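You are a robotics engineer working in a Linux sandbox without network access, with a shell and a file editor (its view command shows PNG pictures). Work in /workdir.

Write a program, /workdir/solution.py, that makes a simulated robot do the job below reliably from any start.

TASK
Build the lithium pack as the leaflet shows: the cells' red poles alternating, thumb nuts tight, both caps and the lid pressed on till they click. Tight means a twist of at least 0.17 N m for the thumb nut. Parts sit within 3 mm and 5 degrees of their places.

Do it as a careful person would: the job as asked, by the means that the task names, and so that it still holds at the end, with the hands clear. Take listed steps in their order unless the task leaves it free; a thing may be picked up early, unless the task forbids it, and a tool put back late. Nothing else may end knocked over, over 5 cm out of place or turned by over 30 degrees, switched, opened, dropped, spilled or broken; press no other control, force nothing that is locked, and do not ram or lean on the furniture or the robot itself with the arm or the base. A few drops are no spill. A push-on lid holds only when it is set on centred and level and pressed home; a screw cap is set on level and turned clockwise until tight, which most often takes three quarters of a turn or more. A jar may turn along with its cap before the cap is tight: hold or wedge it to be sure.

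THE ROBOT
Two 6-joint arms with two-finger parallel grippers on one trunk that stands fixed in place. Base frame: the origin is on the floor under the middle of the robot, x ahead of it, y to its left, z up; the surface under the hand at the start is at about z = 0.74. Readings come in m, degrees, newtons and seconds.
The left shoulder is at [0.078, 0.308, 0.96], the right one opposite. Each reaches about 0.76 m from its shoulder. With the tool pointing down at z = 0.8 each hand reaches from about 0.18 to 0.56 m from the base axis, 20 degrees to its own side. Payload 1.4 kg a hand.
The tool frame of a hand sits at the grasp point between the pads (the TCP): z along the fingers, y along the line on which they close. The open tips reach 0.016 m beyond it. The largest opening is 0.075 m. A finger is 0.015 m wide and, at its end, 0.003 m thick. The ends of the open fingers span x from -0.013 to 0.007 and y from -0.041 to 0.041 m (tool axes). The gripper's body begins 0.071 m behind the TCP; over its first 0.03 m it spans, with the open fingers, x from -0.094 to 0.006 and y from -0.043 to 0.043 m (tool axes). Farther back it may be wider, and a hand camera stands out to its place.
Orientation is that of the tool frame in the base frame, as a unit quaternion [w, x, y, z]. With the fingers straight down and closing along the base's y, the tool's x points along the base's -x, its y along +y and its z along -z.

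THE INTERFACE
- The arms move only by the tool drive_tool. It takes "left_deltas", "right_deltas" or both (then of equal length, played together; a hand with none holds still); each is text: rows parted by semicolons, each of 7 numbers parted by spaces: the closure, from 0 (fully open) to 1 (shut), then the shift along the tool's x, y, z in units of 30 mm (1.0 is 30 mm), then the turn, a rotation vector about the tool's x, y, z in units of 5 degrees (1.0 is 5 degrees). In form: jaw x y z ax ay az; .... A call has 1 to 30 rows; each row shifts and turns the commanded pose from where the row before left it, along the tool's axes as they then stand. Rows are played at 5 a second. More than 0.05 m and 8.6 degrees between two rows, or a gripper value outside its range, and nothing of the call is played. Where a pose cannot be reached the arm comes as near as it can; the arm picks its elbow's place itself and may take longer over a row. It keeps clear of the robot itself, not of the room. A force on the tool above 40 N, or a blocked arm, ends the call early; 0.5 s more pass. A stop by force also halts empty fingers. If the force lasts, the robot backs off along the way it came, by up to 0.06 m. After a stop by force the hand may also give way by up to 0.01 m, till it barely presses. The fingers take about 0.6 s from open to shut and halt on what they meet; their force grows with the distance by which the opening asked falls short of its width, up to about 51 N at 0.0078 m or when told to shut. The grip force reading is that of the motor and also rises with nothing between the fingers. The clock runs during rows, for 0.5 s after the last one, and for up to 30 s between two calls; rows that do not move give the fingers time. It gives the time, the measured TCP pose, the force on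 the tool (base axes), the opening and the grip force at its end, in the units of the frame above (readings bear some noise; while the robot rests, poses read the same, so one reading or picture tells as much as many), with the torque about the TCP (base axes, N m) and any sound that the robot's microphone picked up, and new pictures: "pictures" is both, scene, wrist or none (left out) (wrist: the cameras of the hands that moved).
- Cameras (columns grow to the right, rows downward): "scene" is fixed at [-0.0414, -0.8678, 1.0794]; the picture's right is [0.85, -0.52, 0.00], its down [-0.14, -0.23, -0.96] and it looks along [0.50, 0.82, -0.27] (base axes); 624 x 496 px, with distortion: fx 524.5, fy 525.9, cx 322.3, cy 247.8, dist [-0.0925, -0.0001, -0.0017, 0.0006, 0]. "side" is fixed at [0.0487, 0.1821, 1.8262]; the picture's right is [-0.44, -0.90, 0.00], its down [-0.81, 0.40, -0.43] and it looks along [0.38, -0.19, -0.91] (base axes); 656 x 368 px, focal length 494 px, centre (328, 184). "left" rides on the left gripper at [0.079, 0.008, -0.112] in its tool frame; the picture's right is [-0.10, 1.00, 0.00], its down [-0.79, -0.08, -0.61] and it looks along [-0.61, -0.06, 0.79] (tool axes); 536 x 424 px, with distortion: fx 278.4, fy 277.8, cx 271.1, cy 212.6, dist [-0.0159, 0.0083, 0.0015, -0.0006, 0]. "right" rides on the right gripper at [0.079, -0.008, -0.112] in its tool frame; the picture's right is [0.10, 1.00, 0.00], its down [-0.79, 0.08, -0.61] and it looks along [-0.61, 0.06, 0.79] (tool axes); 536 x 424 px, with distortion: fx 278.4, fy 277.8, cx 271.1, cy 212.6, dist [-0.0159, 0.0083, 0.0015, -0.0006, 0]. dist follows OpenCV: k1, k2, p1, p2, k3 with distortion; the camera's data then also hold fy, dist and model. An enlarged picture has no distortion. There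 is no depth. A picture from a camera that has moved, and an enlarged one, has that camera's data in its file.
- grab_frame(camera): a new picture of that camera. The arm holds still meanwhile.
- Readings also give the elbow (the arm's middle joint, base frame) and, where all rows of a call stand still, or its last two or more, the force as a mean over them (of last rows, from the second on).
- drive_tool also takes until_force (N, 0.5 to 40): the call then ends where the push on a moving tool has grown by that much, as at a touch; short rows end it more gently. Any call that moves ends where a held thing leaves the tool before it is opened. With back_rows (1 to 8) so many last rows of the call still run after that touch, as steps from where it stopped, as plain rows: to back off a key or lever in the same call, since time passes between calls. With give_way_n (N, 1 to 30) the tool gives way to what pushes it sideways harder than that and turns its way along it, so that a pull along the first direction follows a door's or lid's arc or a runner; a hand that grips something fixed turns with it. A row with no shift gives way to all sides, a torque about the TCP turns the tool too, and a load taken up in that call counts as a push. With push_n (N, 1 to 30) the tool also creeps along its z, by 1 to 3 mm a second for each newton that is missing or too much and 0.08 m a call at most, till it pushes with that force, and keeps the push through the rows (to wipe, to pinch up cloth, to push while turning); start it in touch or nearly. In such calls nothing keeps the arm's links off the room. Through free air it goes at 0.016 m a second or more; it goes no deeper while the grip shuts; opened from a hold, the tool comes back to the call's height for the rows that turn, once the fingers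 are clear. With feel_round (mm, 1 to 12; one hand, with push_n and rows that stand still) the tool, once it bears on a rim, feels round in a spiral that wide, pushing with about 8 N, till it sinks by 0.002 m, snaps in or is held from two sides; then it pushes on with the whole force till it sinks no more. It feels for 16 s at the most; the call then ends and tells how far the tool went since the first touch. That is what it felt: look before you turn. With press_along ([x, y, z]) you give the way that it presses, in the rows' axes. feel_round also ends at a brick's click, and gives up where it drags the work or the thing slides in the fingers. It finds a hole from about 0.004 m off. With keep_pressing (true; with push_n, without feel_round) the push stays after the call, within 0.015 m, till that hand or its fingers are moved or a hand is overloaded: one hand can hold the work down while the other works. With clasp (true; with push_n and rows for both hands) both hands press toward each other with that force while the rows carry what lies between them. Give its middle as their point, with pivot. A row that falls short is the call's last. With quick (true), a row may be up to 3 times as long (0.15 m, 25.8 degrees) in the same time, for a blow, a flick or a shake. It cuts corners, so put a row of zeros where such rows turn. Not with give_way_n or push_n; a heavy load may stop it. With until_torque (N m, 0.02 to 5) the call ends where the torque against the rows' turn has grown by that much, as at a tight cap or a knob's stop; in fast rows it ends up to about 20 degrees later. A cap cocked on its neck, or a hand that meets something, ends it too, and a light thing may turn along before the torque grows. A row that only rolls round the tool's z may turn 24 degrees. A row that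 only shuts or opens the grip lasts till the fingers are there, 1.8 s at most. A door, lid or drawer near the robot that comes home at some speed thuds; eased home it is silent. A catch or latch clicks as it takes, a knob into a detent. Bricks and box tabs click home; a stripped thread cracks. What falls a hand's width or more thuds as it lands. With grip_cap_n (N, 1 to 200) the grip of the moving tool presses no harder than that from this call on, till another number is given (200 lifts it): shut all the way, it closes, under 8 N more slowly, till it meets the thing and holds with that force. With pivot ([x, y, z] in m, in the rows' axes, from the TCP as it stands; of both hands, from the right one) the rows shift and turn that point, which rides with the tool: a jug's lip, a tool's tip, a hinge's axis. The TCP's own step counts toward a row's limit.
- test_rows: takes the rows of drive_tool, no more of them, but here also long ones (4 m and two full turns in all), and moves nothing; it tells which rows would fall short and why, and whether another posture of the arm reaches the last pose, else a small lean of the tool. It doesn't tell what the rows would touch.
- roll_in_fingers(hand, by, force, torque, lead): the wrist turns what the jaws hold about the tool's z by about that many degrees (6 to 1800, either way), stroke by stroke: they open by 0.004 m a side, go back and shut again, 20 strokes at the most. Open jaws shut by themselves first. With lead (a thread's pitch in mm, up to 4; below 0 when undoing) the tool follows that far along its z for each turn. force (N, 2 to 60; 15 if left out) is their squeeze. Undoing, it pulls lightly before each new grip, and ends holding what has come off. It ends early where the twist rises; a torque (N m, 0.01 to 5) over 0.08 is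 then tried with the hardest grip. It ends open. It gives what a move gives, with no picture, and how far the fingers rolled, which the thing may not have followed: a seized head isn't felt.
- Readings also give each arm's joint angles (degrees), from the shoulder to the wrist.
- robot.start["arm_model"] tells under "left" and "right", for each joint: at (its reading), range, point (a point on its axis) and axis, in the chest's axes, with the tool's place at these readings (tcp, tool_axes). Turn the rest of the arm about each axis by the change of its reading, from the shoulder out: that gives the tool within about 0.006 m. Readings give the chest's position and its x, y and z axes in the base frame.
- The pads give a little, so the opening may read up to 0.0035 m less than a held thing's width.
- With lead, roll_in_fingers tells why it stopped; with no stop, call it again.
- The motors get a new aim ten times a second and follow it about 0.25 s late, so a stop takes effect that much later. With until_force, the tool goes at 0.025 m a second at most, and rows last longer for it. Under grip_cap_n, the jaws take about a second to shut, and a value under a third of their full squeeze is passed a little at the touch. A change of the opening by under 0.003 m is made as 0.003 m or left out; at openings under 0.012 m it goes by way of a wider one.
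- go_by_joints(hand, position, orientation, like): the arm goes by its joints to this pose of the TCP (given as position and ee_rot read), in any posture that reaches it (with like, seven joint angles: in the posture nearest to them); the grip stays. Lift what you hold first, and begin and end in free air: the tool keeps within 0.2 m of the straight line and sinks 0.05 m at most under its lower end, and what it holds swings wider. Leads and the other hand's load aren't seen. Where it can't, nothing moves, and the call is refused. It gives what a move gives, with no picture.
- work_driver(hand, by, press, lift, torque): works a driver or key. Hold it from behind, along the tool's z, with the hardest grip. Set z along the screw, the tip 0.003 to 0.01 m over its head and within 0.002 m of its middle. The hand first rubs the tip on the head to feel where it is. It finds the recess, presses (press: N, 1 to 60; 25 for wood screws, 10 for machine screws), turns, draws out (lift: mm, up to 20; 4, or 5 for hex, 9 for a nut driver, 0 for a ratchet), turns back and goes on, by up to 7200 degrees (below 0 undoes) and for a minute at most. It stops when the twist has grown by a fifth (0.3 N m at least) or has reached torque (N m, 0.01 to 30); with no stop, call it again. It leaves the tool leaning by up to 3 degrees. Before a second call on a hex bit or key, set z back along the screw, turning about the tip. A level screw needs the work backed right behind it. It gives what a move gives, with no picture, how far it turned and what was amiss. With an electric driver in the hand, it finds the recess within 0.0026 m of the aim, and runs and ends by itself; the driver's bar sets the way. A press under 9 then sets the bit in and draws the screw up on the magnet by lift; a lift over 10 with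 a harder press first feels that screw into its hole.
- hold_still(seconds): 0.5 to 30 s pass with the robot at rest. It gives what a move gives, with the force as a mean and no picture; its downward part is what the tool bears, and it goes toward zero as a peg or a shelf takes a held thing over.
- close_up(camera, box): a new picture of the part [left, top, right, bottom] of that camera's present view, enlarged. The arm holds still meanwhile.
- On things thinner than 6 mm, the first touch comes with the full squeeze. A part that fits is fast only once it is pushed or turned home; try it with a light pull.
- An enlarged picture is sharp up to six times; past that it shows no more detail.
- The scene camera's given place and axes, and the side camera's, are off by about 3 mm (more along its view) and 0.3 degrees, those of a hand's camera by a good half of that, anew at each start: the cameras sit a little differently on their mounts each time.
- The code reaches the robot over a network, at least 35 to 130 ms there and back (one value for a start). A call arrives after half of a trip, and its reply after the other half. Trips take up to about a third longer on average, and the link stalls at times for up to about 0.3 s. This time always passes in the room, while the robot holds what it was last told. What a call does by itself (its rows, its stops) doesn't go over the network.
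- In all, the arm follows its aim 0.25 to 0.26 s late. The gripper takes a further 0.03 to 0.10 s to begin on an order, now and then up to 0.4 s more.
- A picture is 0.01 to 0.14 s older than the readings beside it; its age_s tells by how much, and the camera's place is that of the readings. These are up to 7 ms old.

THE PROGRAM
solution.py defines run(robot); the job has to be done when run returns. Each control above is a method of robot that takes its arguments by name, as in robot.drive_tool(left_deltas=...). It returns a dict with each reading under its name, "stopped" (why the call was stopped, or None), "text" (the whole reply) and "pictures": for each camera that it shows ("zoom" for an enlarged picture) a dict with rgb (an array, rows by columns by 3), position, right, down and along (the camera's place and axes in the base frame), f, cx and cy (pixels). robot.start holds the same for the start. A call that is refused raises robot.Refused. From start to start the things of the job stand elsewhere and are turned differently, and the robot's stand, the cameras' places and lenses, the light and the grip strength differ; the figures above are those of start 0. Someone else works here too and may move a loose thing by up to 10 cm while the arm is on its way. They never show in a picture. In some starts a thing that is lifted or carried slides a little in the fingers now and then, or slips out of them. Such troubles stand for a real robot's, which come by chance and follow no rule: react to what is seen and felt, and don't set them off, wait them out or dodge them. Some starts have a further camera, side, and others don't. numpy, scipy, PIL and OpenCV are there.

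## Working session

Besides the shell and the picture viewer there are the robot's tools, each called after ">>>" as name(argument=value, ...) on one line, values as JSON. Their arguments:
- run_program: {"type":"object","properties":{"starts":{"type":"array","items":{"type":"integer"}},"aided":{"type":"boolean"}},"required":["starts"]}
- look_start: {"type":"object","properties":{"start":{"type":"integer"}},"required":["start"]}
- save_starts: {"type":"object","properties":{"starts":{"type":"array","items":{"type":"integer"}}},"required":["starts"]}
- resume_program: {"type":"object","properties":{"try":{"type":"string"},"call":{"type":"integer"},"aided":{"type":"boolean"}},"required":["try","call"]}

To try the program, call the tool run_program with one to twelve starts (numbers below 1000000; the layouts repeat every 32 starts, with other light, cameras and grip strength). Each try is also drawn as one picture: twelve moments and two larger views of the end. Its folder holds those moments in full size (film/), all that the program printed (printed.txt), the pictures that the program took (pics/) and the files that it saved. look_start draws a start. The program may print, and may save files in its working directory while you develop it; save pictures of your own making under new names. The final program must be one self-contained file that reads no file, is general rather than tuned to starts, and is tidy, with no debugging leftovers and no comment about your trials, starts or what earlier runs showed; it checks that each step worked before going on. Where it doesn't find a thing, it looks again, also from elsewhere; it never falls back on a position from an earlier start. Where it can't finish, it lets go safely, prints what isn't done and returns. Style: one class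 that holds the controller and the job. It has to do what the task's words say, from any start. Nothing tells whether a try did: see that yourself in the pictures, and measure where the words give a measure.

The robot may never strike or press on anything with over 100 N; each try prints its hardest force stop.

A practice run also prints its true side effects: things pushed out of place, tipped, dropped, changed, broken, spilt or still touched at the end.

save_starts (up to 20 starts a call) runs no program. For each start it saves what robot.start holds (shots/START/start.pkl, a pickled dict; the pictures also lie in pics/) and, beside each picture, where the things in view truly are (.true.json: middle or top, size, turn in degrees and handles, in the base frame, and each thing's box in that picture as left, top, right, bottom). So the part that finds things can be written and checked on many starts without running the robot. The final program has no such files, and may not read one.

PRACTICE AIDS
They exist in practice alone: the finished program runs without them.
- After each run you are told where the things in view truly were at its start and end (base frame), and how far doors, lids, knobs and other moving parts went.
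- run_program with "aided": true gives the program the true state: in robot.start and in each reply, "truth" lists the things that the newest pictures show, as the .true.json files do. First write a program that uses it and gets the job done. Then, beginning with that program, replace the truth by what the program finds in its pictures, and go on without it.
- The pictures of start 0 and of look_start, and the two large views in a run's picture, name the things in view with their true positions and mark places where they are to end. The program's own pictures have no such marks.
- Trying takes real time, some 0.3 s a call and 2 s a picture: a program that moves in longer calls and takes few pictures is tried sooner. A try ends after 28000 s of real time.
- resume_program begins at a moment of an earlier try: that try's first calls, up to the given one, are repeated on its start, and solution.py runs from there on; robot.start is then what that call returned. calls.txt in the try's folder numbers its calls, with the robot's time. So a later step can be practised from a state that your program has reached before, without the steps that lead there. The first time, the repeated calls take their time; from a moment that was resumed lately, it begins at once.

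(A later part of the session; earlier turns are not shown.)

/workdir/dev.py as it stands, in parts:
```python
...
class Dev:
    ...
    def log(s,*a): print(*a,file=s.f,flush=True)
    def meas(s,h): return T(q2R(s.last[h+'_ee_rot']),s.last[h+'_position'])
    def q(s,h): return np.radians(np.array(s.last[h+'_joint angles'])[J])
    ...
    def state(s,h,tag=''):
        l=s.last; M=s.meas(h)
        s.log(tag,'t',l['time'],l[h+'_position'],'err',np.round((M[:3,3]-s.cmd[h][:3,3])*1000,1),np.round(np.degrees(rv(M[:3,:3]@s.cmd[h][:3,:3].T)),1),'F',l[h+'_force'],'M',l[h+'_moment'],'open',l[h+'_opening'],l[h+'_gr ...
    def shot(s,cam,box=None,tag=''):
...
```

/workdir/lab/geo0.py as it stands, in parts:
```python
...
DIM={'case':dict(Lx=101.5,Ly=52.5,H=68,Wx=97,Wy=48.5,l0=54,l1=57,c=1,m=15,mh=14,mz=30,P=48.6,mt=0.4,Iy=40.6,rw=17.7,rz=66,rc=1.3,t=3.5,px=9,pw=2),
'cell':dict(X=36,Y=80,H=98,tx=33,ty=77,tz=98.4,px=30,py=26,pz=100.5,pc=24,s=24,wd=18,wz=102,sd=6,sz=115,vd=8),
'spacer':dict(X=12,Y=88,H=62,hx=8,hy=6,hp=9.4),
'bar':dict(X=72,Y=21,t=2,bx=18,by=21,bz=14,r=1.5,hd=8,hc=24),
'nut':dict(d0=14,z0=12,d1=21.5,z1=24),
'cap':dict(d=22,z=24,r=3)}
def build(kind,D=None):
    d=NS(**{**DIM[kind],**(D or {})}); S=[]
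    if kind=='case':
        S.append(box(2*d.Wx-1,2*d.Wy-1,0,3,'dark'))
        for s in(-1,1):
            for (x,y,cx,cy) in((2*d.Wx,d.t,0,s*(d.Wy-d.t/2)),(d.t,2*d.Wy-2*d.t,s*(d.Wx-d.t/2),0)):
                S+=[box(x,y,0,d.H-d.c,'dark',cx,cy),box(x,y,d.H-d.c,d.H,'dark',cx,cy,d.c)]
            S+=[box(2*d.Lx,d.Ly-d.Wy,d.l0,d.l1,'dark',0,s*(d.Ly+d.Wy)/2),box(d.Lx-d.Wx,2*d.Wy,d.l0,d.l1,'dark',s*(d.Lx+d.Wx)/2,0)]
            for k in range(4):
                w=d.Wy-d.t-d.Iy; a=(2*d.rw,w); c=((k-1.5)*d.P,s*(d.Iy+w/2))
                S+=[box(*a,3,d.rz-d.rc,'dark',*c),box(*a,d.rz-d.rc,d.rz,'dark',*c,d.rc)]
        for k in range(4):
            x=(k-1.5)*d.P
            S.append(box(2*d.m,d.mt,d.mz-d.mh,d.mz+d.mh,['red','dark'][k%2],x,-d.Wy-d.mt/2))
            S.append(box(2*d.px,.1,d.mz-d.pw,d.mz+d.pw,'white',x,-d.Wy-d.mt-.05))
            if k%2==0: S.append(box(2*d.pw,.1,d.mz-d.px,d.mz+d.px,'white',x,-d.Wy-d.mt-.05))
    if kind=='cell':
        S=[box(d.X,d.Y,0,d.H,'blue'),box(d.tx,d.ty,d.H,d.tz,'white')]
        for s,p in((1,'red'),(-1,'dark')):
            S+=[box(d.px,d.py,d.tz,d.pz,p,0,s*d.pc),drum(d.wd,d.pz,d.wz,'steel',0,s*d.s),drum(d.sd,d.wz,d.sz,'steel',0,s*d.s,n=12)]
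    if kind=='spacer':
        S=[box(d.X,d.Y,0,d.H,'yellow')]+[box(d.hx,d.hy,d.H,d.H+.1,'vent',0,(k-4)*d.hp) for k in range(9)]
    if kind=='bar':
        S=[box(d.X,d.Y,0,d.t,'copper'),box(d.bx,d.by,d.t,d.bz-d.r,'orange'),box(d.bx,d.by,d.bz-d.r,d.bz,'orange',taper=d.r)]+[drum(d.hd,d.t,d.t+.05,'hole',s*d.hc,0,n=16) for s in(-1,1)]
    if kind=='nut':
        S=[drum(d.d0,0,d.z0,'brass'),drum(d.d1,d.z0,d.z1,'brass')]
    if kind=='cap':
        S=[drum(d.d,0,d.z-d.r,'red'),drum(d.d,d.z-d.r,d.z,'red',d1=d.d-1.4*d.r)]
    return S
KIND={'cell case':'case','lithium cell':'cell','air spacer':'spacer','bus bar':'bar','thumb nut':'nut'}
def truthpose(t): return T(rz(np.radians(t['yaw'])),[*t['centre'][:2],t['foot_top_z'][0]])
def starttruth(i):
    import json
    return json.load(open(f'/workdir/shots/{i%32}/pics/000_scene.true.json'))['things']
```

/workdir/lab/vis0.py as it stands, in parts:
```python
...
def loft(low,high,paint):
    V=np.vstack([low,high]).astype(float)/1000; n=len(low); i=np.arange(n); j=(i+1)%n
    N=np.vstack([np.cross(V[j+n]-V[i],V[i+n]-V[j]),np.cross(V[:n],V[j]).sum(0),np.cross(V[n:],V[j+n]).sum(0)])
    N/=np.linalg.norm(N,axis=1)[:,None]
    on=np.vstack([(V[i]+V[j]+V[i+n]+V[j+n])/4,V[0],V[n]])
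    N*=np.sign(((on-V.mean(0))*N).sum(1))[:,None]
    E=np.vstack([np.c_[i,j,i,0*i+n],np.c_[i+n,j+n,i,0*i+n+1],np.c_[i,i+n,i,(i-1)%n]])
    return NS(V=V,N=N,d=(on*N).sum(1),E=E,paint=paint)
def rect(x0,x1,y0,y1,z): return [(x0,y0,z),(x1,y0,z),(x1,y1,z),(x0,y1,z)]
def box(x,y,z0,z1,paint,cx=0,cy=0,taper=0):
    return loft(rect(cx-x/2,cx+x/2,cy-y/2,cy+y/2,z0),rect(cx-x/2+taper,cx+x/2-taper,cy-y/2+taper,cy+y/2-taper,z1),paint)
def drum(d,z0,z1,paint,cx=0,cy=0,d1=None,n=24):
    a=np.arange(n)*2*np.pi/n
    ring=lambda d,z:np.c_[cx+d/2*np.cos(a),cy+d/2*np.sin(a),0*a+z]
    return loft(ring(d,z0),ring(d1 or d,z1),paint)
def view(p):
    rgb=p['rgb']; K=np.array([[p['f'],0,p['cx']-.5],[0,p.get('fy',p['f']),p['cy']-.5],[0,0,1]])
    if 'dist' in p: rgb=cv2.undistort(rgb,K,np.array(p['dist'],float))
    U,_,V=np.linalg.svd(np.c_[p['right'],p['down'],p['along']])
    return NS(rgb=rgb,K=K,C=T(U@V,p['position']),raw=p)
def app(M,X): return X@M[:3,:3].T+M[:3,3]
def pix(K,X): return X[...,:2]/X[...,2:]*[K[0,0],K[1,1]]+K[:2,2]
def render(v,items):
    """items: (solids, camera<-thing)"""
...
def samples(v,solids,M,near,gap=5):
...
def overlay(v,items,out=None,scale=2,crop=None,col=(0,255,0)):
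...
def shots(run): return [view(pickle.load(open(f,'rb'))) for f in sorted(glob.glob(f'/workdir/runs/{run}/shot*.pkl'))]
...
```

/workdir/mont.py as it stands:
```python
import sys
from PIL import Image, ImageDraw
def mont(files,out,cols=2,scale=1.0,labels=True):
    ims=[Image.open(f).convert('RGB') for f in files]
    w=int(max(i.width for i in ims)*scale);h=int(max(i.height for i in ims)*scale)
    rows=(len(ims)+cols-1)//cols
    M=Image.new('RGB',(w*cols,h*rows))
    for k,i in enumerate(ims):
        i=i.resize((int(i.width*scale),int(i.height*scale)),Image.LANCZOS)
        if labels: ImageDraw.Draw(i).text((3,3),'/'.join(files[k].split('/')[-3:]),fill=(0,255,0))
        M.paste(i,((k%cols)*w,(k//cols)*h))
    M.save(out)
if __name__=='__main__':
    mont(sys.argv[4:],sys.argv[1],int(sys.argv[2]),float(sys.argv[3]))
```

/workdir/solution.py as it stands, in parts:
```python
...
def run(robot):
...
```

>>> run_program(starts=[2,14,4], aided=true)

```text
start 2: the program ran to its end; ended at 237 s after 240 calls; force stops 0; side effects: none; picture: runs/006_start2/film.png
truly, at the start (base frame, m): cell case middle [0.459, 0.048, 0.774], turned -89.0 degrees; lithium cell middle [0.325, 0.456, 0.798], turned -109.0 degrees; lithium cell middle [0.405, 0.311, 0.798], turned -118.0 degrees; lithium cell middle [0.32, 0.29, 0.798], turned -168.0 degrees; lithium cell middle [0.303, 0.156, 0.798], turned -16.0 degrees; air spacer middle [0.542, 0.364, 0.779], turned -100.0 degrees; air spacer middle [0.532, 0.31, 0.779], turned -100.0 degrees; air spacer middle [0.523, 0.256, 0.779], turned -100.0 degrees; bus bar middle [0.405, -0.21, 0.747], turned 25.0 degrees; bus bar middle [0.307, -0.228, 0.747], turned 3.0 degrees; bus bar middle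 [0.297, -0.401, 0.747], turned 33.0 degrees; thumb nut middle [0.607, 0.076, 0.752], turned 154.0 degrees; thumb nut middle [0.417, -0.276, 0.752], turned -150.0 degrees; thumb nut middle [0.557, 0.13, 0.752], turned -137.0 degrees; thumb nut middle [0.441, -0.117, 0.752], turned -164.0 degrees; thumb nut middle [0.373, -0.098, 0.752], turned 178.0 degrees
truly, at the end (base frame, m): cell case middle [0.459, 0.048, 0.774], turned -89.0 degrees; lithium cell middle [0.325, 0.456, 0.798], turned -109.0 degrees; lithium cell middle [0.405, 0.311, 0.798], turned -118.0 degrees; lithium cell middle [0.32, 0.29, 0.798], turned -168.0 degrees; lithium cell middle [0.303, 0.156, 0.798], turned -16.0 degrees; air spacer middle [0.542, 0.364, 0.779], turned -100.0 degrees; air spacer middle [0.532, 0.31, 0.779], turned -100.0 degrees; air spacer middle [0.523, 0.256, 0.779], turned -100.0 degrees; bus bar middle [0.405, -0.21, 0.747], turned 25.0 degrees; bus bar middle [0.307, -0.228, 0.747], turned 3.0 degrees; bus bar middle [0.297, -0.401, 0.747], turned 33.0 degrees; thumb nut middle [0.607, 0.076, 0.752], turned 154.0 degrees; thumb nut middle [0.417, -0.276, 0.752], turned -150.0 degrees; thumb nut middle [0.557, 0.13, 0.752], turned -137.0 degrees; thumb nut middle [0.441, -0.117, 0.752], turned -164.0 degrees; thumb nut middle [0.373, -0.098, 0.752], turned 178.0 degrees

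start 14: the program ran to its end; ended at 238 s after 239 calls; force stops 0; side effects: none; picture: runs/006_start14/film.png
truly, at the start (base frame, m): cell case middle [0.472, 0.033, 0.774], turned 115.0 degrees; lithium cell middle [0.441, 0.443, 0.798], turned 0.0 degrees; lithium cell middle [0.262, 0.43, 0.798], turned -146.0 degrees; lithium cell middle [0.365, 0.24, 0.798], turned 62.0 degrees; lithium cell middle [0.335, 0.138, 0.798], turned 162.0 degrees; air spacer middle [0.495, 0.328, 0.779], turned -79.0 degrees; air spacer middle [0.505, 0.274, 0.779], turned -79.0 degrees; air spacer middle [0.516, 0.22, 0.779], turned -79.0 degrees; bus bar middle [0.403, -0.347, 0.747], turned -125.0 degrees; bus bar middle [0.341, -0.137, 0.747], turned -16.0 degrees; bus bar middle [0.268, -0.422, 0.747], turned 83.0 degrees; thumb nut middle [0.25, -0.184, 0.752], turned 144.0 degrees; thumb nut middle [0.559, -0.113, 0.752], turned 85.0 degrees; thumb nut middle [0.579, -0.17, 0.752], turned -9.0 degrees; thumb nut middle [0.393, -0.266, 0.752], turned 20.0 degrees; thumb nut middle [0.434, -0.189, 0.752], turned -32.0 degrees
truly, at the end (base frame, m): cell case middle [0.472, 0.033, 0.774], turned 115.0 degrees; lithium cell middle [0.441, 0.443, 0.798], turned 0.0 degrees; lithium cell middle [0.262, 0.43, 0.798], turned -146.0 degrees; lithium cell middle [0.365, 0.24, 0.798], turned 62.0 degrees; lithium cell middle [0.335, 0.138, 0.798], turned 162.0 degrees; air spacer middle [0.495, 0.328, 0.779], turned -79.0 degrees; air spacer middle [0.505, 0.274, 0.779], turned -79.0 degrees; air spacer middle [0.516, 0.22, 0.779], turned -79.0 degrees; bus bar middle [0.403, -0.347, 0.747], turned -125.0 degrees; bus bar middle [0.341,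 -0.137, 0.747], turned -16.0 degrees; bus bar middle [0.268, -0.422, 0.747], turned 83.0 degrees; thumb nut middle [0.25, -0.184, 0.752], turned 144.0 degrees; thumb nut middle [0.559, -0.113, 0.752], turned 85.0 degrees; thumb nut middle [0.579, -0.17, 0.752], turned -9.0 degrees; thumb nut middle [0.393, -0.266, 0.752], turned 20.0 degrees; thumb nut middle [0.434, -0.189, 0.752], turned -32.0 degrees

start 4: the program ran to its end; ended at 240 s after 233 calls; force stops 0; side effects: none; picture: runs/006_start4/film.png
truly, at the start (base frame, m): cell case middle [0.34, 0.124, 0.774], turned 70.0 degrees; lithium cell middle [0.457, 0.495, 0.798], turned -79.0 degrees; lithium cell middle [0.308, 0.318, 0.798], turned 81.0 degrees; lithium cell middle [0.206, 0.313, 0.798], turned 17.0 degrees; lithium cell middle [0.233, 0.504, 0.798], turned -110.0 degrees; air spacer middle [0.508, 0.409, 0.779], turned -91.0 degrees; air spacer middle [0.507, 0.354, 0.779], turned -91.0 degrees; air spacer middle [0.506, 0.299, 0.779], turned -91.0 degrees; bus bar middle [0.342, -0.136, 0.747], turned 106.0 degrees; bus bar middle [0.274, -0.342, 0.747], turned 121.0 degrees; bus bar middle [0.206, -0.175, 0.747], turned 94.0 degrees; thumb nut middle [0.236, -0.11, 0.752], turned 97.0 degrees; thumb nut middle [0.291, -0.202, 0.752], turned 111.0 degrees; thumb nut middle [0.362, -0.039, 0.752], turned -112.0 degrees; thumb nut middle [0.269, -0.043, 0.752], turned -66.0 degrees; thumb nut middle [0.183, -0.047, 0.752], turned -47.0 degrees
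truly, at the end (base frame, m): cell case middle [0.34, 0.124, 0.774], turned 70.0 degrees; lithium cell middle [0.457, 0.495, 0.798], turned -79.0 degrees; lithium cell middle [0.308, 0.318, 0.798], turned 81.0 degrees; lithium cell middle [0.206, 0.313, 0.798], turned 17.0 degrees; lithium cell middle [0.233, 0.504, 0.798], turned -110.0 degrees; air spacer middle [0.508, 0.409, 0.779], turned -91.0 degrees; air spacer middle [0.507, 0.354, 0.779], turned -91.0 degrees; air spacer middle [0.506, 0.299, 0.779], turned -91.0 degrees; bus bar middle [0.342, -0.136, 0.747], turned 106.0 degrees; bus bar middle [0.274, -0.342, 0.747], turned 121.0 degrees; bus bar middle [0.206, -0.175, 0.747], turned 94.0 degrees; thumb nut middle [0.236, -0.11, 0.752], turned 97.0 degrees; thumb nut middle [0.291, -0.202, 0.752], turned 111.0 degrees; thumb nut middle [0.362, -0.039, 0.752], turned -112.0 degrees; thumb nut middle [0.269, -0.043, 0.752], turned -66.0 degrees; thumb nut middle [0.183, -0.047, 0.752], turned -47.0 degrees
```

```bash
cd /workdir/lab; cat > fit0.py <<'E'
from geo0 import *
import json,os
np.set_printoptions(precision=2,suppress=True,linewidth=170)
PAINTS=['table','blue','red','dark','yellow','brass','copper','orange','white','green']
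ALIAS={'steel':'white','vent':'dark','hole':'table','grip':'dark'}
def feat(c):
    l=np.log(c+0.08); return np.stack([l[...,0]-l[...,1],l[...,2]-l[...,1],l.max(-1)],-1)
G={'table':((0.01,0,-.05),(.04,.05,.3)),'blue':((-.35,.5,-.2),(.15,.15,.4)),'red':((.8,.05,-.1),(.25,.12,.4)),'dark':((-.02,.11,-1),(.06,.08,.35)),'yellow':((.11,-.58,-.2),(.04,.15,.3)),
'brass':((.2,-.48,-.25),(.05,.15,.35)),'copper':((.35,-.16,-.25),(.12,.07,.35)),'orange':((.58,-.36,-.1),(.12,.1,.35)),'white':((-.03,.1,.1),(.04,.04,.25)),'green':((-.5,-.05,-.6),(.25,.12,.4))}
MU=np.array([G[p][0] for p in PAINTS]); COV=np.array([np.diag(np.square(G[p][1])) for p in PAINTS])
if os.path.exists('colours.pkl'): MU,COV=pickle.load(open('colours.pkl','rb'))
def post(f):
    d=f[...,None,:]-MU; m=np.einsum('...ki,kij,...kj->...k',d,np.linalg.inv(COV),d)
    p=(1+m/5)**-4/np.sqrt(np.linalg.det(COV)); return p/(p.sum(-1,keepdims=True)+1.0)
g=(np.arange(64)+.5)/64; g=np.exp(np.log(.08)+g*np.log(2.2/.08))-.08
LUT=post(feat(np.stack(np.meshgrid(g,g,g,indexing='ij'),-1))).reshape(-1,len(PAINTS)).astype(np.float32)
def classify(v,tbl):
    q=np.clip(np.log((np.arange(256)[:,None]/tbl+.08)/.08)/np.log(2.2/.08)*64,0,63).astype(np.int32)
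    c=cv2.GaussianBlur(v.rgb,(0,0),0.7)
    v.idx=q[c[...,0],0]*4096+q[c[...,1],1]*64+q[c[...,2],2]; v.tbl=tbl; v.f32=v.rgb.astype(np.float32)
def tablecolour(v,lab):
    H,W=lab.shape; y,x=np.mgrid[0:H:6,0:W:6]
    d=np.stack([x,y,0*x+1],-1)@np.linalg.inv(v.K).T@v.C[:3,:3].T
    X=v.C[:3,3]+d*((0.74-v.C[2,3])/np.minimum(d[...,2],-1e-3))[...,None]
    px=v.rgb[y,x][(lab[y,x]<0)&(X[...,0]>0.25)&(X[...,0]<0.62)&(abs(X[...,1])<0.5)].astype(float)
    if len(px)<40: return None
    l=np.log(px+5); px=px[(abs(l[:,0]-l[:,1]-.05)<.12)&(abs(l[:,2]-l[:,1]+.12)<.14)]
    if len(px)<40: return None
    return np.median(px[px.sum(1)>=np.percentile(px.sum(1),55)],0)
FING=dict(xa=5.5,ta=2.6,xb=6,tb=6.3,zb=-11,xc=6,tc=22,zc=-58,zt=16,ba=-7,bb=-33,ic=3,ia=0,ib=0)
DIM['grip']=FING
def gripper(w,D=None):
    d=NS(**{**FING,**(D or {})}); S=[]; w=w*500
    for s in(-1,1):
        r=lambda x0,x1,y0,y1,z:rect(x0,x1,s*(w+y0),s*(w+y1),z)
        S+=[loft(r(d.ba,d.xa,d.ia,d.ta,d.zt),r(d.bb,d.xb,d.ib,d.tb,d.zb),'grip'),loft(r(d.bb,d.xb,d.ib,d.tb,d.zb),r(-78,d.xc,d.ic,d.tc,d.zc),'grip'),loft(r(-94,d.xc,0,d.tc+1,d.zc),r(-94,d.xc,0,d.tc+3,-74),'grip')]
    S+=[box(100,2*w+44,-76,-66,'grip',-44),box(100,96,-125,-72,'grip',-46)]
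    return S
def hand(v):
    h=v.raw['cam']
    if h not in('left','right'): return []
    r=v.raw['read']; v.tool=T(q2R(r[h+'_ee_rot']),r[h+'_position']); v.mount=inv(v.tool)@v.C
    return [(gripper(r[h+'_opening']),inv(v.mount))]
def remap(im,u): return cv2.remap(im,u[...,0].astype(np.float32),u[...,1].astype(np.float32),cv2.INTER_LINEAR,borderMode=cv2.BORDER_REPLICATE)
def measure(v,ti,solids,M,lab,near,tab,reach,crease=False,gap=5):
    o=samples(v,solids,M,near,gap); H,W=lab.shape
    if not len(o): return o,np.zeros(0),0
    u=pix(v.K,app(M,o[:,4:7])); n=o[:,7:9]; step=max(1,reach/8); R=int(np.ceil(reach/step))
    cls=np.array([PAINTS.index(ALIAS.get(t[2],t[2])) for t in tab]+[0]); own=np.array([t[0] for t in tab]+[-1]); grip=np.array([t[2]=='grip' for t in tab]+[False])
    def at(im,s):
        w=np.round(u[:,None]+s[None,:,None]*n[:,None]).astype(int); return im[np.clip(w[...,1],0,H-1),np.clip(w[...,0],0,W-1)]
    k=np.array([-4,-3,-2,-1,1,2,3,4]); L=at(lab,(k+.3*np.sign(k))*step); E=cls[L]
    diff=E[:,3]!=E[:,4]; ok=(own[L[:,3]]==ti)|(own[L[:,4]]==ti)
    if solids[0].paint!='grip': ok&=~grip[at(lab,np.array([-1,-.5,.5,1])*(reach+5))].any(1)
    ok&=(u>min(reach,8)+2).all(1)&(u<[W-min(reach,8)-3,H-min(reach,8)-3]).all(1)
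    if not crease: ok&=diff
    o,u,n,E,diff=o[ok],u[ok],n[ok],E[ok],diff[ok]
    if not len(o): return o,np.zeros(0),0
    idx=at(v.idx,np.arange(-R-4,R+5)*step); win=idx[:,np.arange(2*R+1)[:,None]+k+4]
    P=LUT[win,E[:,None,:]]
    inner=np.where(E[:,3]==0,E[:,4],E[:,3])
    P=np.where(E[:,None,:]==0,.5*P+.5*(1-LUT[win,inner[:,None,None]]),P)
    wt=np.array([.15,.25,.3,.3]); a=P[...,:4]@wt; b=P[...,4:]@wt[::-1]
    sc=a*b*(1-.25*(np.arange(-R,R+1)/R)**2); j=sc.argmax(1); good=sc.max(1)>0.25
    d=np.where(diff,(j-R)*step,0.); good|=~diff
    s=np.arange(-4,4.01,.5)*step; tg=np.c_[n[:,1],-n[:,0]]
    c=sum(remap(v.f32,u[:,None]+(d[:,None]+s)[...,None]*n[:,None]+t*tg[:,None]) for t in(-1.5,-.5,.5,1.5))/4
    gr=np.linalg.norm(c[:,2:]-c[:,:-2],axis=2); s=s[1:-1]
    j=(gr*np.exp(-(s/step/2.5)**2/2))[:,1:-1].argmax(1)+1; i=np.arange(len(j))
    for _ in range(2): j=np.clip(j+(gr[i,j+1]>gr[i,j])*1-(gr[i,j-1]>gr[i,j]),1,len(s)-2)
    a,b,c=gr[i,j-1],gr[i,j],gr[i,j+1]; good&=(b>=a)&(b>=c)&(b>np.where(diff,4,5))
    d=d+s[j]+.25*step*(a-c)/np.minimum(a-2*b+c,-1e-6)
    return o[good],(d+(u*n).sum(1))[good],diff.sum()
def resid(v,M,X,n,t):
    Y=app(M,X); r=t-(pix(v.K,Y)*n).sum(1)
    a=n*[v.K[0,0],v.K[1,1]]/Y[:,2:]; a=np.c_[a,-(a*Y[:,:2]).sum(1)/Y[:,2]]
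    return r,a,Y
def slide(v,items,reach):
    lab,near,tab=render(v,items); s=max(1,int(reach/20)); H,W=lab.shape
    cls=np.array([PAINTS.index(ALIAS.get(t[2],t[2])) for t in tab]+[0])[lab[::s,::s]]; g=np.array([t[2]=='grip' for t in tab]+[False])[lab[::s,::s]]
    g=cv2.dilate(g.astype(np.uint8),np.ones((7,7)))>0; R=reach//s; tot=0
    for c in range(1,len(PAINTS)):
        m=((cls==c)&~g).astype(np.float32)
        if m.sum()<5: continue
        P=(LUT[v.idx[::s,::s],c]-.4)*~g
        tot=tot+cv2.matchTemplate(np.pad(P.astype(np.float32),R),m,cv2.TM_CCORR)/np.sqrt(m.sum())
    if np.isscalar(tot): return np.zeros(2)
    y,x=np.unravel_index(tot.argmax(),tot.shape); return np.array([x-R,y-R])*s
def pnp(v,things,C,reaches=(14,10,6,4,3,3),slid=40,sig=(0.015,0.08)):
    h=hand(v); C0=C.copy(); z=v.K[0,0]/278
    mk=lambda:[(s,inv(C)@W) for s,W in things]+h
    if slid:
        d=slide(v,mk(),int(slid*z)); C=C@T(rot([d[1]/v.K[0,0],-d[0]/v.K[0,0],0]))
    for reach in reaches:
        items=mk(); lab,near,tab=render(v,items)
        ms=[measure(v,i,*items[i],lab,near,tab,reach*(z if reach>4 else 1)) for i in range(len(things))]
        for it in range(4):
            A=np.diag([sig[0]**-2]*3+[sig[1]**-2]*3); D=inv(C0)@C; b=-A@np.r_[D[:3,3],rv(D[:3,:3])]; rs=[]
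            for (o,t,n),(s,W) in zip(ms,things):
                if not len(o): continue
                r,a,Y=resid(v,inv(C)@W,o[:,4:7],o[:,7:9],t); Jm=-np.c_[a,np.cross(Y,a)]
                w=1/(1+(r/(reach*z/5))**2)/(reach*z/3)**2*min(1,60/len(r)); A+=Jm.T@(Jm*w[:,None]); b+=Jm.T@(w*r); rs.append(r)
            x=np.linalg.solve(A,b); C=C@T(rot(x[3:]),x[:3])
    rs=np.concatenate(rs) if rs else np.ones(1)
    return C,ms,(abs(rs)<1).sum()/max(1,sum(m[2] for m in ms)),np.median(abs(rs))
E
cat > a1.py <<'E'
from fit0 import *
import time
out={}
for run in('006_start2','006_start14','006_start4'):
    S=shots(run); tr=starttruth(int(run.split('start')[1])); things=[(build(KIND[t['name']]),truthpose(t)) for t in tr]
    t0=time.time(); st=[]
    for i,v in enumerate(S):
        lab=render(v,[(s,inv(v.C)@W) for s,W in things]+hand(v))[0]
        tb=tablecolour(v,lab); tbl=tb if tb is not None else tbl; classify(v,tbl)
        if v.raw['tag'].startswith('zoom'): C,ms,q,med=pnp(v,things,C,(6,4,3,3),0,(0.002,0.01))
        else: C,ms,q,med=pnp(v,things,v.C)
        out[run,i]=(C,q,med,tbl); st.append((q,med))
        if run=='006_start14' and i in(0,1,2,3,4,5,6,7,8): overlay(v,[(s,inv(C)@W) for s,W in things]+hand(v),f'../tmp/o{i}.png',1)
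    print(run,time.time()-t0,np.array(st).T[0],np.median(st,0))
pickle.dump(out,open('pnp.pkl','wb'))
E
python3 a1.py; cd ..; python3 mont.py tmp/a.png 3 1.2 tmp/o[0-5].png
```

```text
006_start2 26.68916916847229 [0.36 0.26 0.57 0.78 0.23 0.32 0.33 0.21 0.35 0.37 0.49 0.72 0.37 0.37 0.2  0.27 0.18 0.32 0.16 0.42 0.52 0.19 0.23 0.32 0.3  0.21 0.21 0.17 0.23 0.31 0.36 0.26 0.21
 0.31 0.32 0.41 0.33 0.4  0.44 0.26 0.19 0.29 0.35 0.4  0.44 0.19 0.2  0.64 0.24 0.22 0.22 0.26 0.29 0.3  0.35 0.43 0.58 0.74 0.19 0.3  0.73 0.78 0.32 0.33 0.3  0.37
 0.58 0.57 0.56 0.55 0.58 0.55 0.48 0.7  0.7  0.69 0.44 0.49 0.51 0.71 0.68 0.42 0.86 0.45 0.46 0.28 0.85 0.45 0.49 0.64 0.47 0.54 0.71 0.47 0.49 0.44 0.57 0.72 0.69
 0.66 0.62 0.24 0.77 0.24 0.48 0.37 0.81 0.55 0.75 0.73 0.82 0.23 0.85 0.32 0.64 0.71 0.85 0.37 0.9  0.5  0.78 0.2  0.86 0.35 0.86 0.38 0.49 0.72 0.85 0.43 0.81 0.45
 0.7  0.56 0.61 0.59 0.51 0.53 0.51 0.42 0.48 0.52] [0.44 0.42]
006_start14 25.700236320495605 [0.26 0.16 0.39 0.39 0.21 0.22 0.24 0.26 0.22 0.29 0.25 0.38 0.36 0.34 0.17 0.33 0.12 0.12 0.37 0.43 0.23 0.23 0.29 0.53 0.19 0.22 0.18 0.18 0.17 0.18 0.15 0.29 0.27
 0.23 0.15 0.25 0.18 0.3  0.21 0.12 0.23 0.26 0.25 0.22 0.24 0.33 0.21 0.11 0.23 0.19 0.21 0.32 0.5  0.14 0.3  0.22 0.36 0.23 0.18 0.33 0.14 0.27 0.54 0.17 0.19 0.41
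 0.44 0.43 0.45 0.45 0.44 0.23 0.74 0.55 0.44 0.46 0.52 0.56 0.38 0.72 0.4  0.69 0.24 0.65 0.55 0.31 0.71 0.6  0.7  0.43 0.44 0.72 0.83 0.49 0.4  0.44 0.42 0.63 0.68
 0.73 0.4  0.8  0.43 0.6  0.41 0.64 0.44 0.84 0.52 0.46 0.61 0.55 0.14 0.78 0.41 0.72 0.64 0.62 0.29 0.7  0.35 0.67 0.47 0.68 0.35 0.59 0.37 0.71 0.45 0.8  0.44 0.69
 0.46 0.29 0.44 0.41 0.39 0.42 0.38 0.39 0.39] [0.39 0.42]
006_start4 25.98699116706848 [0.31 0.26 0.75 0.86 0.83 0.83 0.7  0.32 0.28 0.61 0.86 0.28 0.35 0.92 0.85 0.68 0.19 0.25 0.49 0.31 0.27 0.36 0.79 0.32 0.27 0.69 0.87 0.79 0.45 0.26 0.19 0.29 0.67
 0.19 0.25 0.8  0.62 0.74 0.28 0.25 0.3  0.39 0.38 0.25 0.37 0.22 0.32 0.34 0.73 0.65 0.26 0.19 0.73 0.75 0.46 0.58 0.71 0.6  0.34 0.29 0.79 0.77 0.76 0.78 0.74 0.78
 0.69 0.28 0.83 0.27 0.57 0.3  0.74 0.33 0.46 0.65 0.53 0.46 0.79 0.4  0.73 0.52 0.53 0.52 0.64 0.64 0.75 0.57 0.64 0.27 0.8  0.2  0.8  0.21 0.9  0.33 0.54 0.45 0.66
 0.62 0.32 0.74 0.36 0.7  0.32 0.91 0.33 0.85 0.36 0.76 0.6  0.83 0.29 0.73 0.64 0.53 0.52 0.43 0.42 0.4  0.52 0.7  0.44 0.68 0.36 0.62 0.25 0.44 0.44 0.49 0.5  0.46
 0.49 0.49 0.45] [0.52 0.38]
```

View /workdir/tmp/a.png

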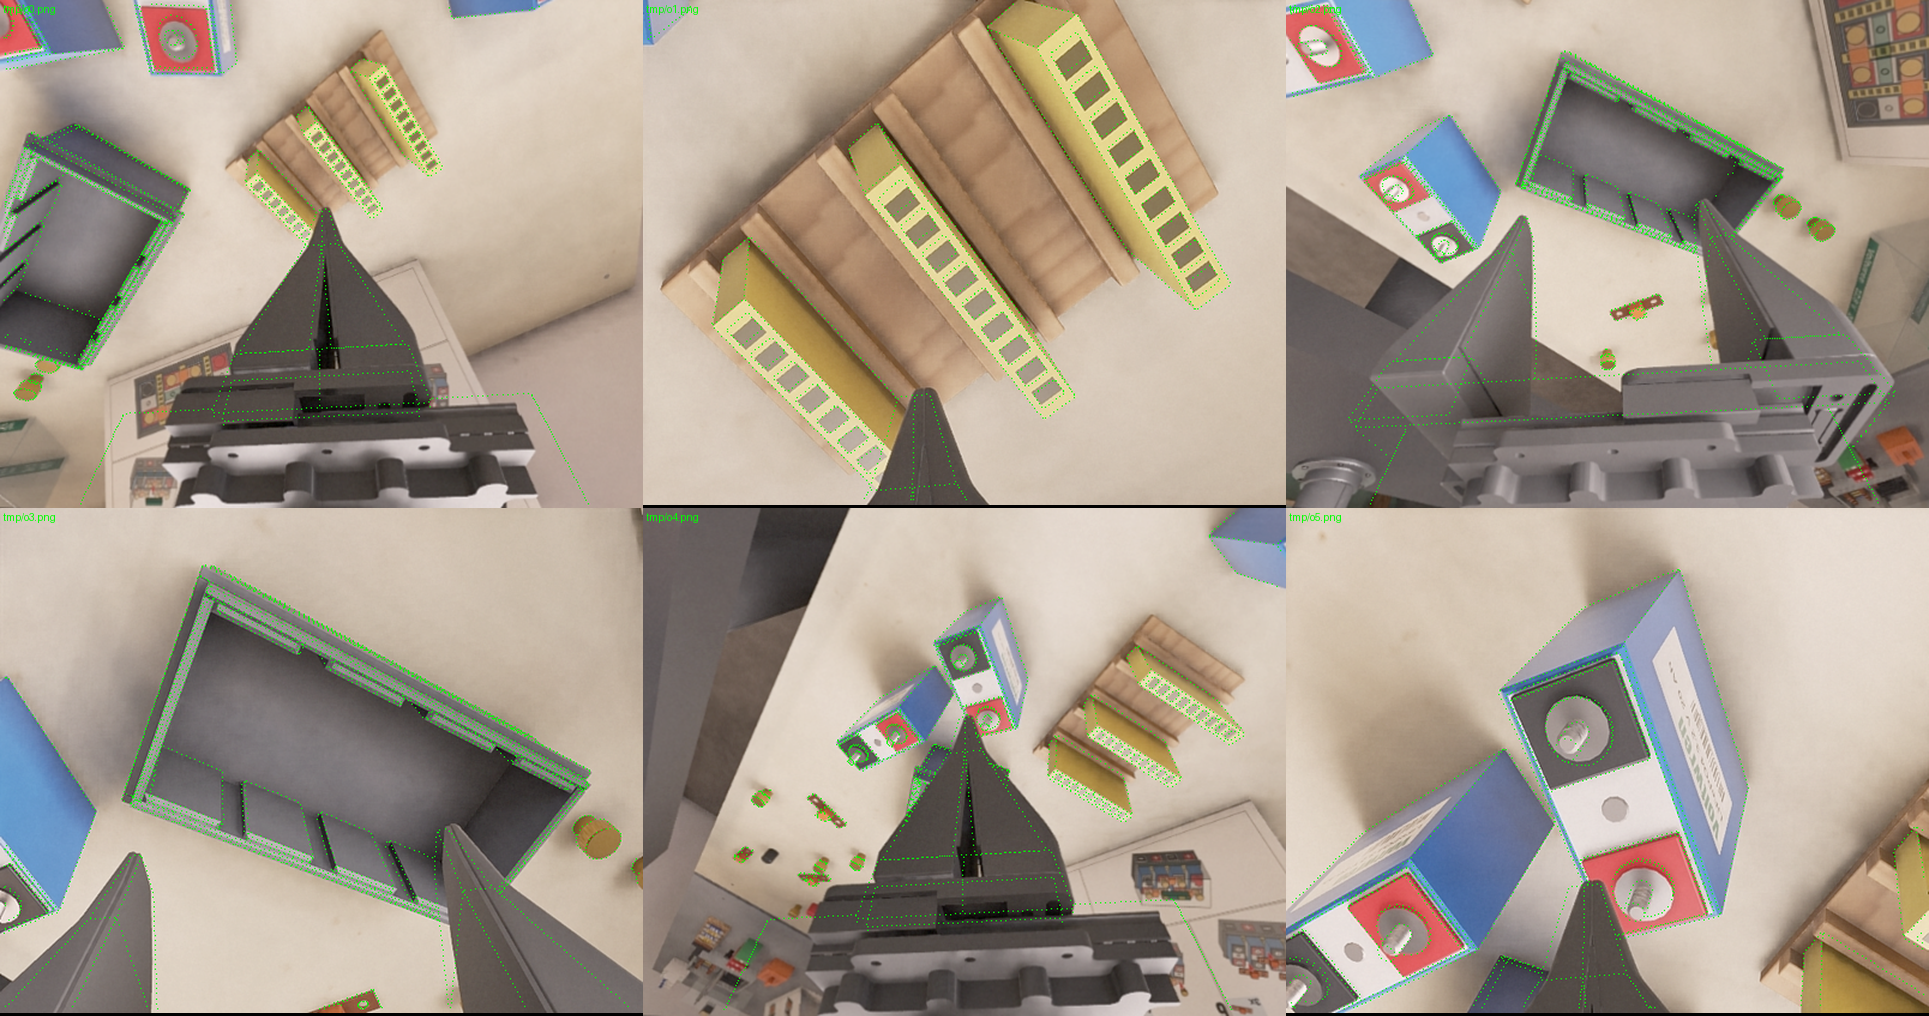

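```bash
cd /workdir/lab; cat > a2.py <<'E'
from fit0 import *
from collections import defaultdict
out=pickle.load(open('pnp.pkl','rb')); acc=defaultdict(list); rng=np.random.default_rng(0)
for run in('006_start2','006_start14','006_start4'):
    S=shots(run); tr=starttruth(int(run.split('start')[1])); things=[(build(KIND[t['name']]),truthpose(t)) for t in tr]
    for i,v in enumerate(S):
        C,q,med,tbl=out[run,i]
        if med>0.6: continue
        lab,near,tab=render(v,[(s,inv(C)@W) for s,W in things]+hand(v))
        names=np.array([t[2] for t in tab]+['table'])
        f=feat(cv2.GaussianBlur(v.rgb,(0,0),0.7)/tbl)
        for p in set(names)-{'grip'}:
            m=cv2.erode((names==p)[lab].astype(np.uint8),np.ones((4,4)))>0
            if p=='table': m&=cv2.dilate(((lab>=0)&(names!='grip')[lab]).astype(np.uint8),np.ones((15,15)))>0
            if p=='dark': m&=cv2.erode(m.astype(np.uint8),np.ones((15,15)))==0
            x=f[m]; acc[p].append(x[rng.permutation(len(x))[:150]])
res={}
for p in acc:
    x=np.vstack(acc[p])
    if len(x)<20: continue
    mu=np.median(x,0); S=np.diag((1.5*np.median(abs(x-mu),0))**2)
    for _ in range(8):
        m=np.einsum('ni,ij,nj->n',x-mu,np.linalg.inv(S),x-mu); w=(m<16)/(1+m/12); mu=(w@x)/w.sum(); S=1.25*((x-mu).T*w)@(x-mu)/w.sum()
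    sd=np.sqrt(np.diag(S)); print(p,len(x),mu,sd,(S/np.outer(sd,sd))[[0,0,1],[1,2,2]],(m<16).mean()); res[p]=(mu,S)
from fit0 import MU,COV
for k,p in enumerate(PAINTS):
    if p in res: MU[k]=res[p][0]; COV[k]=res[p][1]+np.diag([.02,.025,.1])**2
k=PAINTS.index('white'); MU[k]=[-.02,.09,.12]; COV[k]=np.diag([.035,.035,.22])**2
pickle.dump((MU,COV),open('colours.pkl','wb'))
E
python3 a2.py
cat > a3.py <<'E'
from fit0 import *
import sys
out=pickle.load(open('pnp.pkl','rb'))
if os.path.exists('dims.pkl'):
    D0,WW=pickle.load(open('dims.pkl','rb'))
    for k in D0: DIM[k].update(D0[k])
else: WW={}
runs=('006_start2','006_start14','006_start4')
FREE=[(k,n) for k in('case','cell','spacer','bar','nut') for n in DIM[k] if (k,n) not in(('cell','vd'),)]
nd=len(FREE); prior=np.array([DIM[k][n] for k,n in FREE],float)
for reach,crease in eval(sys.argv[1]):
    mod={k:build(k) for k in DIM if k!='grip'}
    dV={(k,n):[(a.V-b.V)/.01 for a,b in zip(build(k,{n:DIM[k][n]+.01}),mod[k])] for k,n in FREE}
    off={k:np.cumsum([0]+[len(s.V) for s in mod[k]]) for k in mod}; dV={k:np.vstack(v) for k,v in dV.items()}
    N=nd+48*len(runs); A=np.zeros((N,N)); b=np.zeros(N); back=[]; st=[]
    for ri,run in enumerate(runs):
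        tr=starttruth(int(run.split('start')[1])); kinds=[KIND[t['name']] for t in tr]
        Ws=WW.setdefault(run,[truthpose(t) for t in tr])
        for j,t in enumerate(tr):
            ii=nd+48*ri+3*j+np.arange(3); w=np.array([3e-4,3e-4,.005])**-2.; W0=truthpose(t)
            A[ii,ii]+=w; b[ii]-=w*np.r_[Ws[j][:2,3]-W0[:2,3],rv(Ws[j][:3,:3]@W0[:3,:3].T)[2]]
        for i,f in enumerate(sorted(glob.glob(f'../runs/{run}/shot*.pkl'))):
            C,q,med,tbl=out[run,i]
            if med>0.7: continue
            v=view(pickle.load(open(f,'rb'))); classify(v,tbl); zoom=v.K[0,0]>300
            items=[(mod[k],inv(C)@W) for k,W in zip(kinds,Ws)]+hand(v); lab,near,tab=render(v,items)
            Js=[];rs=[];ws=[]
            for j,k in enumerate(kinds):
                o,t,n=measure(v,j,*items[j],lab,near,tab,reach,crease and v.K[0,0]>450)
                if len(o)<5: continue
                M=items[j][1]; r,a,Y=resid(v,M,o[:,4:7],o[:,7:9],t); Jm=np.zeros((len(r),N+6)); Jm[:,N:]=-np.c_[a,np.cross(Y,a)]
                aw=a@C[:3,:3].T; Xw=o[:,4:7]@Ws[j][:3,:3].T; ii=nd+48*ri+3*j
                Jm[:,ii:ii+2]=aw[:,:2]; Jm[:,ii+2]=np.cross(Xw,aw)[:,2]
                al=a@M[:3,:3]; i0=(off[k][o[:,0].astype(int)]+o[:,1]).astype(int); i1=(off[k][o[:,0].astype(int)]+o[:,2]).astype(int)
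                for c,kn in enumerate(FREE):
                    if kn[0]==k: Jm[:,c]=((dV[kn][i0]*(1-o[:,3:4])+dV[kn][i1]*o[:,3:4])*al).sum(1)
                Js.append(Jm);rs.append(r);ws.append((1 if zoom else .3)/(1+(r/(reach/4))**2)**1.5)
            if not Js: continue
            Jm=np.vstack(Js); r=np.concatenate(rs); w=np.concatenate(ws); H=Jm.T@(Jm*w[:,None]); g=Jm.T@(w*r)
            H[N:,N:]+=np.diag([.003**-2]*3+[.02**-2]*3); Hi=np.linalg.inv(H[N:,N:])
            A+=H[:N,:N]-H[:N,N:]@Hi@H[N:,:N]; b+=g[:N]-H[:N,N:]@Hi@g[N:]; back.append((run,i,Hi,H[N:,:N].copy(),g[N:].copy(),H[N:,N:].copy())); st.append(np.median(abs(r)))
    A[:nd,:nd]+=np.eye(nd)*3
    x=np.linalg.solve(A,b)
    for c,(k,n) in enumerate(FREE): DIM[k][n]+=1.0*x[c]
    for ri,run in enumerate(runs):
        for j in range(16):
            d=x[nd+48*ri+3*j:][:3]; W=WW[run][j]; WW[run][j]=T(rz(d[2])@W[:3,:3],W[:3,3]+[d[0],d[1],0])
    info={}
    for run,i,Hi,Hc,g,Hcc in back:
        d=Hi@(g-Hc@x); C,q,med,tbl=out[run,i]; out[run,i]=(C@T(rot(d[3:]),d[:3]),q,med,tbl); info[run,i]=Hcc
    print(reach,crease,len(st),np.median(st),np.abs(x[:nd]).max(),flush=True)
for k in DIM: print(k,' '.join('%s=%.2f'%a for a in DIM[k].items()))
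pickle.dump((DIM,WW),open('dims.pkl','wb')); pickle.dump(out,open('pnp.pkl','wb')); pickle.dump(info,open('info.pkl','wb'))
E
python3 a1.py >/dev/null; time python3 a3.py "[(6,0),(6,0),(5,0),(5,0),(4,0),(4,1),(4,1),(3,1),(3,1),(3,1)]"
```

```text
red 23574 [-0.01  0.11 -0.72] [0.04 0.05 0.29] [-0.85 -0.3   0.22] 0.8931025706286587
hole 3297 [ 0.09 -0.05 -0.31] [0.06 0.04 0.17] [-0.82 -0.17 -0.02] 0.9699727024567789
dark 43870 [-0.03  0.11 -0.76] [0.04 0.07 0.38] [-0.85 -0.39  0.48] 0.756029177114201
yellow 29904 [ 0.12 -0.56 -0.3 ] [0.05 0.1  0.27] [-0.29 -0.64 -0.07] 0.8910848047084002
table 47400 [ 0.01 -0.01 -0.07] [0.03 0.03 0.2 ] [-0.86 -0.5   0.36] 0.8345147679324895
brass 29762 [ 0.2  -0.5  -0.31] [0.06 0.1  0.24] [-0.77 -0.65  0.37] 0.9643841139708353
white 24221 [-0.04  0.1   0.28] [0.02 0.04 0.11] [-0.87 -0.86  0.8 ] 0.897196647537261
orange 18874 [ 0.56 -0.43 -0.05] [0.08 0.09 0.21] [-0.35 -0.47  0.04] 0.9711242979760517
copper 16635 [ 0.4  -0.21 -0.42] [0.09 0.06 0.2 ] [-0.82 -0.26  0.13] 0.9828073339344755
vent 10338 [ 0.03 -0.21 -0.32] [0.03 0.17 0.3 ] [-0.64 -0.47  0.22] 0.9866511897852582
blue 35313 [-0.3   0.43 -0.17] [0.18 0.18 0.29] [-0.87 -0.14 -0.03] 0.9832639537847252
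steel 26335 [-0.01  0.09 -0.02] [0.04 0.05 0.35] [-0.77 -0.61  0.42] 0.8678184925004746
6 0 329 0.4070770815014839 1.9348118304047268
6 0 329 0.26723140478134155 1.2151451029954947
5 0 329 0.24869610369205475 0.6654743524484963
5 0 329 0.2331327646970749 0.5907593697533833
4 0 329 0.21660175919532776 0.39782049410709414
4 1 329 0.2352558970451355 0.4550382221965263
4 1 329 0.23800931870937347 0.3194604657147805
3 1 329 0.2285337597131729 0.16677095472323178
3 1 329 0.2145191729068756 0.11685731164260788
3 1 329 0.20791402459144592 0.12542818781572618
case Lx=101.36 Ly=52.42 H=66.69 Wx=97.57 Wy=48.72 l0=52.88 l1=56.49 c=0.01 m=15.11 mh=14.14 mz=30.86 P=49.99 mt=0.54 Iy=40.55 rw=18.51 rz=66.61 rc=-0.02 t=0.02 px=8.29 pw=2.03
cell X=35.89 Y=80.03 H=98.47 tx=31.96 ty=75.62 tz=98.89 px=29.63 py=26.70 pz=100.97 pc=24.59 s=25.03 wd=17.14 wz=103.64 sd=5.91 sz=113.14 vd=8.00
spacer X=12.12 Y=88.08 H=60.36 hx=10.83 hy=5.82 hp=8.94
bar X=72.46 Y=20.40 t=0.35 bx=17.05 by=20.33 bz=11.43 r=-0.11 hd=6.81 hc=24.97
nut d0=15.29 z0=12.01 d1=21.58 z1=22.53
cap d=22.00 z=24.00 r=3.00
grip xa=5.50 ta=2.60 xb=6.00 tb=6.30 zb=-11.00 xc=6.00 tc=22.00 zc=-58.00 zt=16.00 ba=-7.00 bb=-33.00 ic=3.00 ia=0.00 ib=0.00
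real	2m8.681s
user	4m12.722s
sys	0m0.456s
```

```bash
cd /workdir/lab; python3 - <<'E'
import re
s=open('geo0.py').read()
s=s.replace("((1,'red'),(-1,'dark'))","((-1,'red'),(1,'dark'))")
a=s.index("DIM={"); b=s.index("def build")
s=s[:a]+"""DIM={'case':dict(Lx=101.5,Ly=52.5,H=68,Wx=97.5,Wy=48.5,l0=54.5,l1=58,c=1,m=15,mh=14,mz=32,P=50,mt=0.5,Iy=40.5,rw=18.5,rz=68,rc=1.3,t=4,px=8,pw=2,zs=1.5),
'cell':dict(X=36,Y=80,H=100,tx=32,ty=76,tz=100.4,px=30,py=26.7,pz=102.5,pc=24.6,s=25,wd=17,wz=105,sd=6,sz=115,zs=1.5),
'spacer':dict(X=12,Y=88,H=62,hx=8,hy=6,hp=9),
'bar':dict(X=72,Y=20,t=2,bx=17,by=21,bz=14,r=1.5,hd=7,hc=25,zs=1.5),
'nut':dict(d0=15,z0=13,d1=21.5,z1=24,zs=1.5),
'cap':dict(d=22,z=24,r=3,zs=1.5)}
"""+s[b:]
s=s.replace("box(x,y,0,d.H-d.c","box(x,y,d.zs,d.H-d.c").replace("2*d.Wy-1,0,3,","2*d.Wy-3,2,4,").replace("2*d.Wx-1,","2*d.Wx-3,").replace("box(d.X,d.Y,0,d.H,'blue')","box(d.X,d.Y,d.zs,d.H,'blue')").replace("box(d.X,d.Y,0,d.t","box(d.X,d.Y,d.zs,d.t").replace("drum(d.d0,0,","drum(d.d0,d.zs,")
open('geo0.py','w').write(s)
s=open('a3.py').read()
s=s.replace("if (k,n) not in(('cell','vd'),)]","if (k,n) not in(('case','H'),('case','c'),('case','t'),('case','rc'),('spacer','H'),('bar','r'),('nut','z1'))]")
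open('a3.py','w').write(s)
E
rm colours.pkl dims.pkl; export OPENBLAS_NUM_THREADS=1; python3 a1.py >/dev/null; python3 a2.py;  python3 a1.py >/dev/null; time python3 a3.py "[(4,0),(4,0),(3,0),(3,0),(3,1),(3,1),(3,1)]"
cat > show.py <<'E'
from fit0 import *
D0,WW=pickle.load(open('dims.pkl','rb'))
for k in D0: DIM[k].update(D0[k])
out=pickle.load(open('pnp.pkl','rb'))
def show(run,i,crop=None,scale=2):
    v=view(pickle.load(open(f'../runs/{run}/shot%03d.pkl'%(i+1),'rb'))); C=out[run,i][0]
    tr=starttruth(int(run.split('start')[1]))
    return overlay(v,[(build(KIND[t['name']]),inv(C)@W) for t,W in zip(tr,WW[run])]+hand(v),None,scale,crop)
E
python3 - <<'E'
from show import *
best={}
for run in WW:
    for i,f in enumerate(sorted(glob.glob(f'../runs/{run}/shot*.pkl'))):
        p=pickle.load(open(f,'rb'))
        if p['tag'].startswith('zoom'):
            k=int(p['tag'][4:]); best.setdefault(0 if k==0 else 1 if k<5 else 2 if k<8 else 3 if k<11 else 4,[]).append((np.linalg.norm(p['position']-WW[run][k][:3,3]),run,i))
ims=[show(*sorted(best[k])[0][1:])[:840] for k in (0,1,3,4)]
cv2.imwrite('../tmp/a.png',np.vstack([np.hstack(ims[:2]),np.hstack(ims[2:])])[...,::-1])
E
```

```text
copper 17384 [ 0.42 -0.22 -0.42] [0.07 0.05 0.2 ] [-0.74 -0.28  0.11] 0.9715830648872527
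red 27518 [0.82 0.12 0.05] [0.25 0.05 0.09] [ 0.03 -0.26  0.13] 0.8956682898466458
brass 30799 [ 0.2  -0.51 -0.31] [0.06 0.09 0.23] [-0.75 -0.64  0.36] 0.9655508295723887
hole 2783 [ 0.05 -0.03 -0.24] [0.03 0.03 0.17] [-0.77 -0.38  0.16] 0.9859863456701401
vent 10839 [ 0.03 -0.19 -0.36] [0.04 0.17 0.26] [-0.72 -0.46  0.51] 0.9821016698957469
yellow 30767 [ 0.12 -0.56 -0.3 ] [0.05 0.1  0.27] [-0.25 -0.67 -0.08] 0.896284980661098
blue 36961 [-0.29  0.43 -0.16] [0.18 0.18 0.29] [-0.87 -0.14 -0.03] 0.9848218392359515
white 25745 [-0.04  0.1   0.28] [0.02 0.04 0.11] [-0.87 -0.87  0.81] 0.9171878034569819
steel 27943 [-0.01  0.09 -0.01] [0.04 0.05 0.33] [-0.78 -0.67  0.49] 0.9204809791360985
orange 19624 [ 0.57 -0.44 -0.05] [0.08 0.08 0.22] [-0.31 -0.44 -0.01] 0.9762026090501427
dark 45608 [-0.02  0.11 -0.75] [0.04 0.07 0.36] [-0.84 -0.39  0.43] 0.9917339063322225
table 51000 [ 0.01 -0.01 -0.08] [0.03 0.04 0.2 ] [-0.87 -0.53  0.4 ] 0.8411372549019608
4 0 352 0.3733751177787781 0.7038166018300837
4 0 352 0.2933826968073845 0.48254537422036964
3 0 352 0.2730928920209408 0.2804438474394137
3 0 352 0.26117539778351784 0.35384498424368416
3 1 352 0.2825693227350712 0.18143805924764886
3 1 352 0.2814074158668518 0.20438221068114953
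3 1 352 0.2790864035487175 0.19528721046501982
case Lx=101.63 Ly=52.49 H=68.00 Wx=97.77 Wy=48.69 l0=54.09 l1=57.57 c=1.00 m=15.06 mh=14.14 mz=31.70 P=50.06 mt=0.54 Iy=40.67 rw=18.61 rz=68.39 rc=1.30 t=4.00 px=8.29 pw=2.08 zs=1.18
cell X=35.85 Y=79.97 H=99.99 tx=32.05 ty=75.57 tz=100.50 px=29.61 py=26.68 pz=102.56 pc=24.54 s=25.02 wd=17.10 wz=105.11 sd=6.00 sz=114.57 zs=1.59
spacer X=12.12 Y=88.03 H=62.00 hx=9.83 hy=5.58 hp=9.01
bar X=72.51 Y=20.35 t=1.42 bx=16.96 by=20.55 bz=14.16 r=1.50 hd=6.97 hc=24.91 zs=1.24
nut d0=14.81 z0=13.10 d1=21.44 z1=24.00 zs=0.49
cap d=22.00 z=24.00 r=3.00 zs=1.50
grip xa=5.50 ta=2.60 xb=6.00 tb=6.30 zb=-11.00 xc=6.00 tc=22.00 zc=-58.00 zt=16.00 ba=-7.00 bb=-33.00 ic=3.00 ia=0.00 ib=0.00
real	1m21.817s
user	1m23.087s
sys	0m2.324s
```

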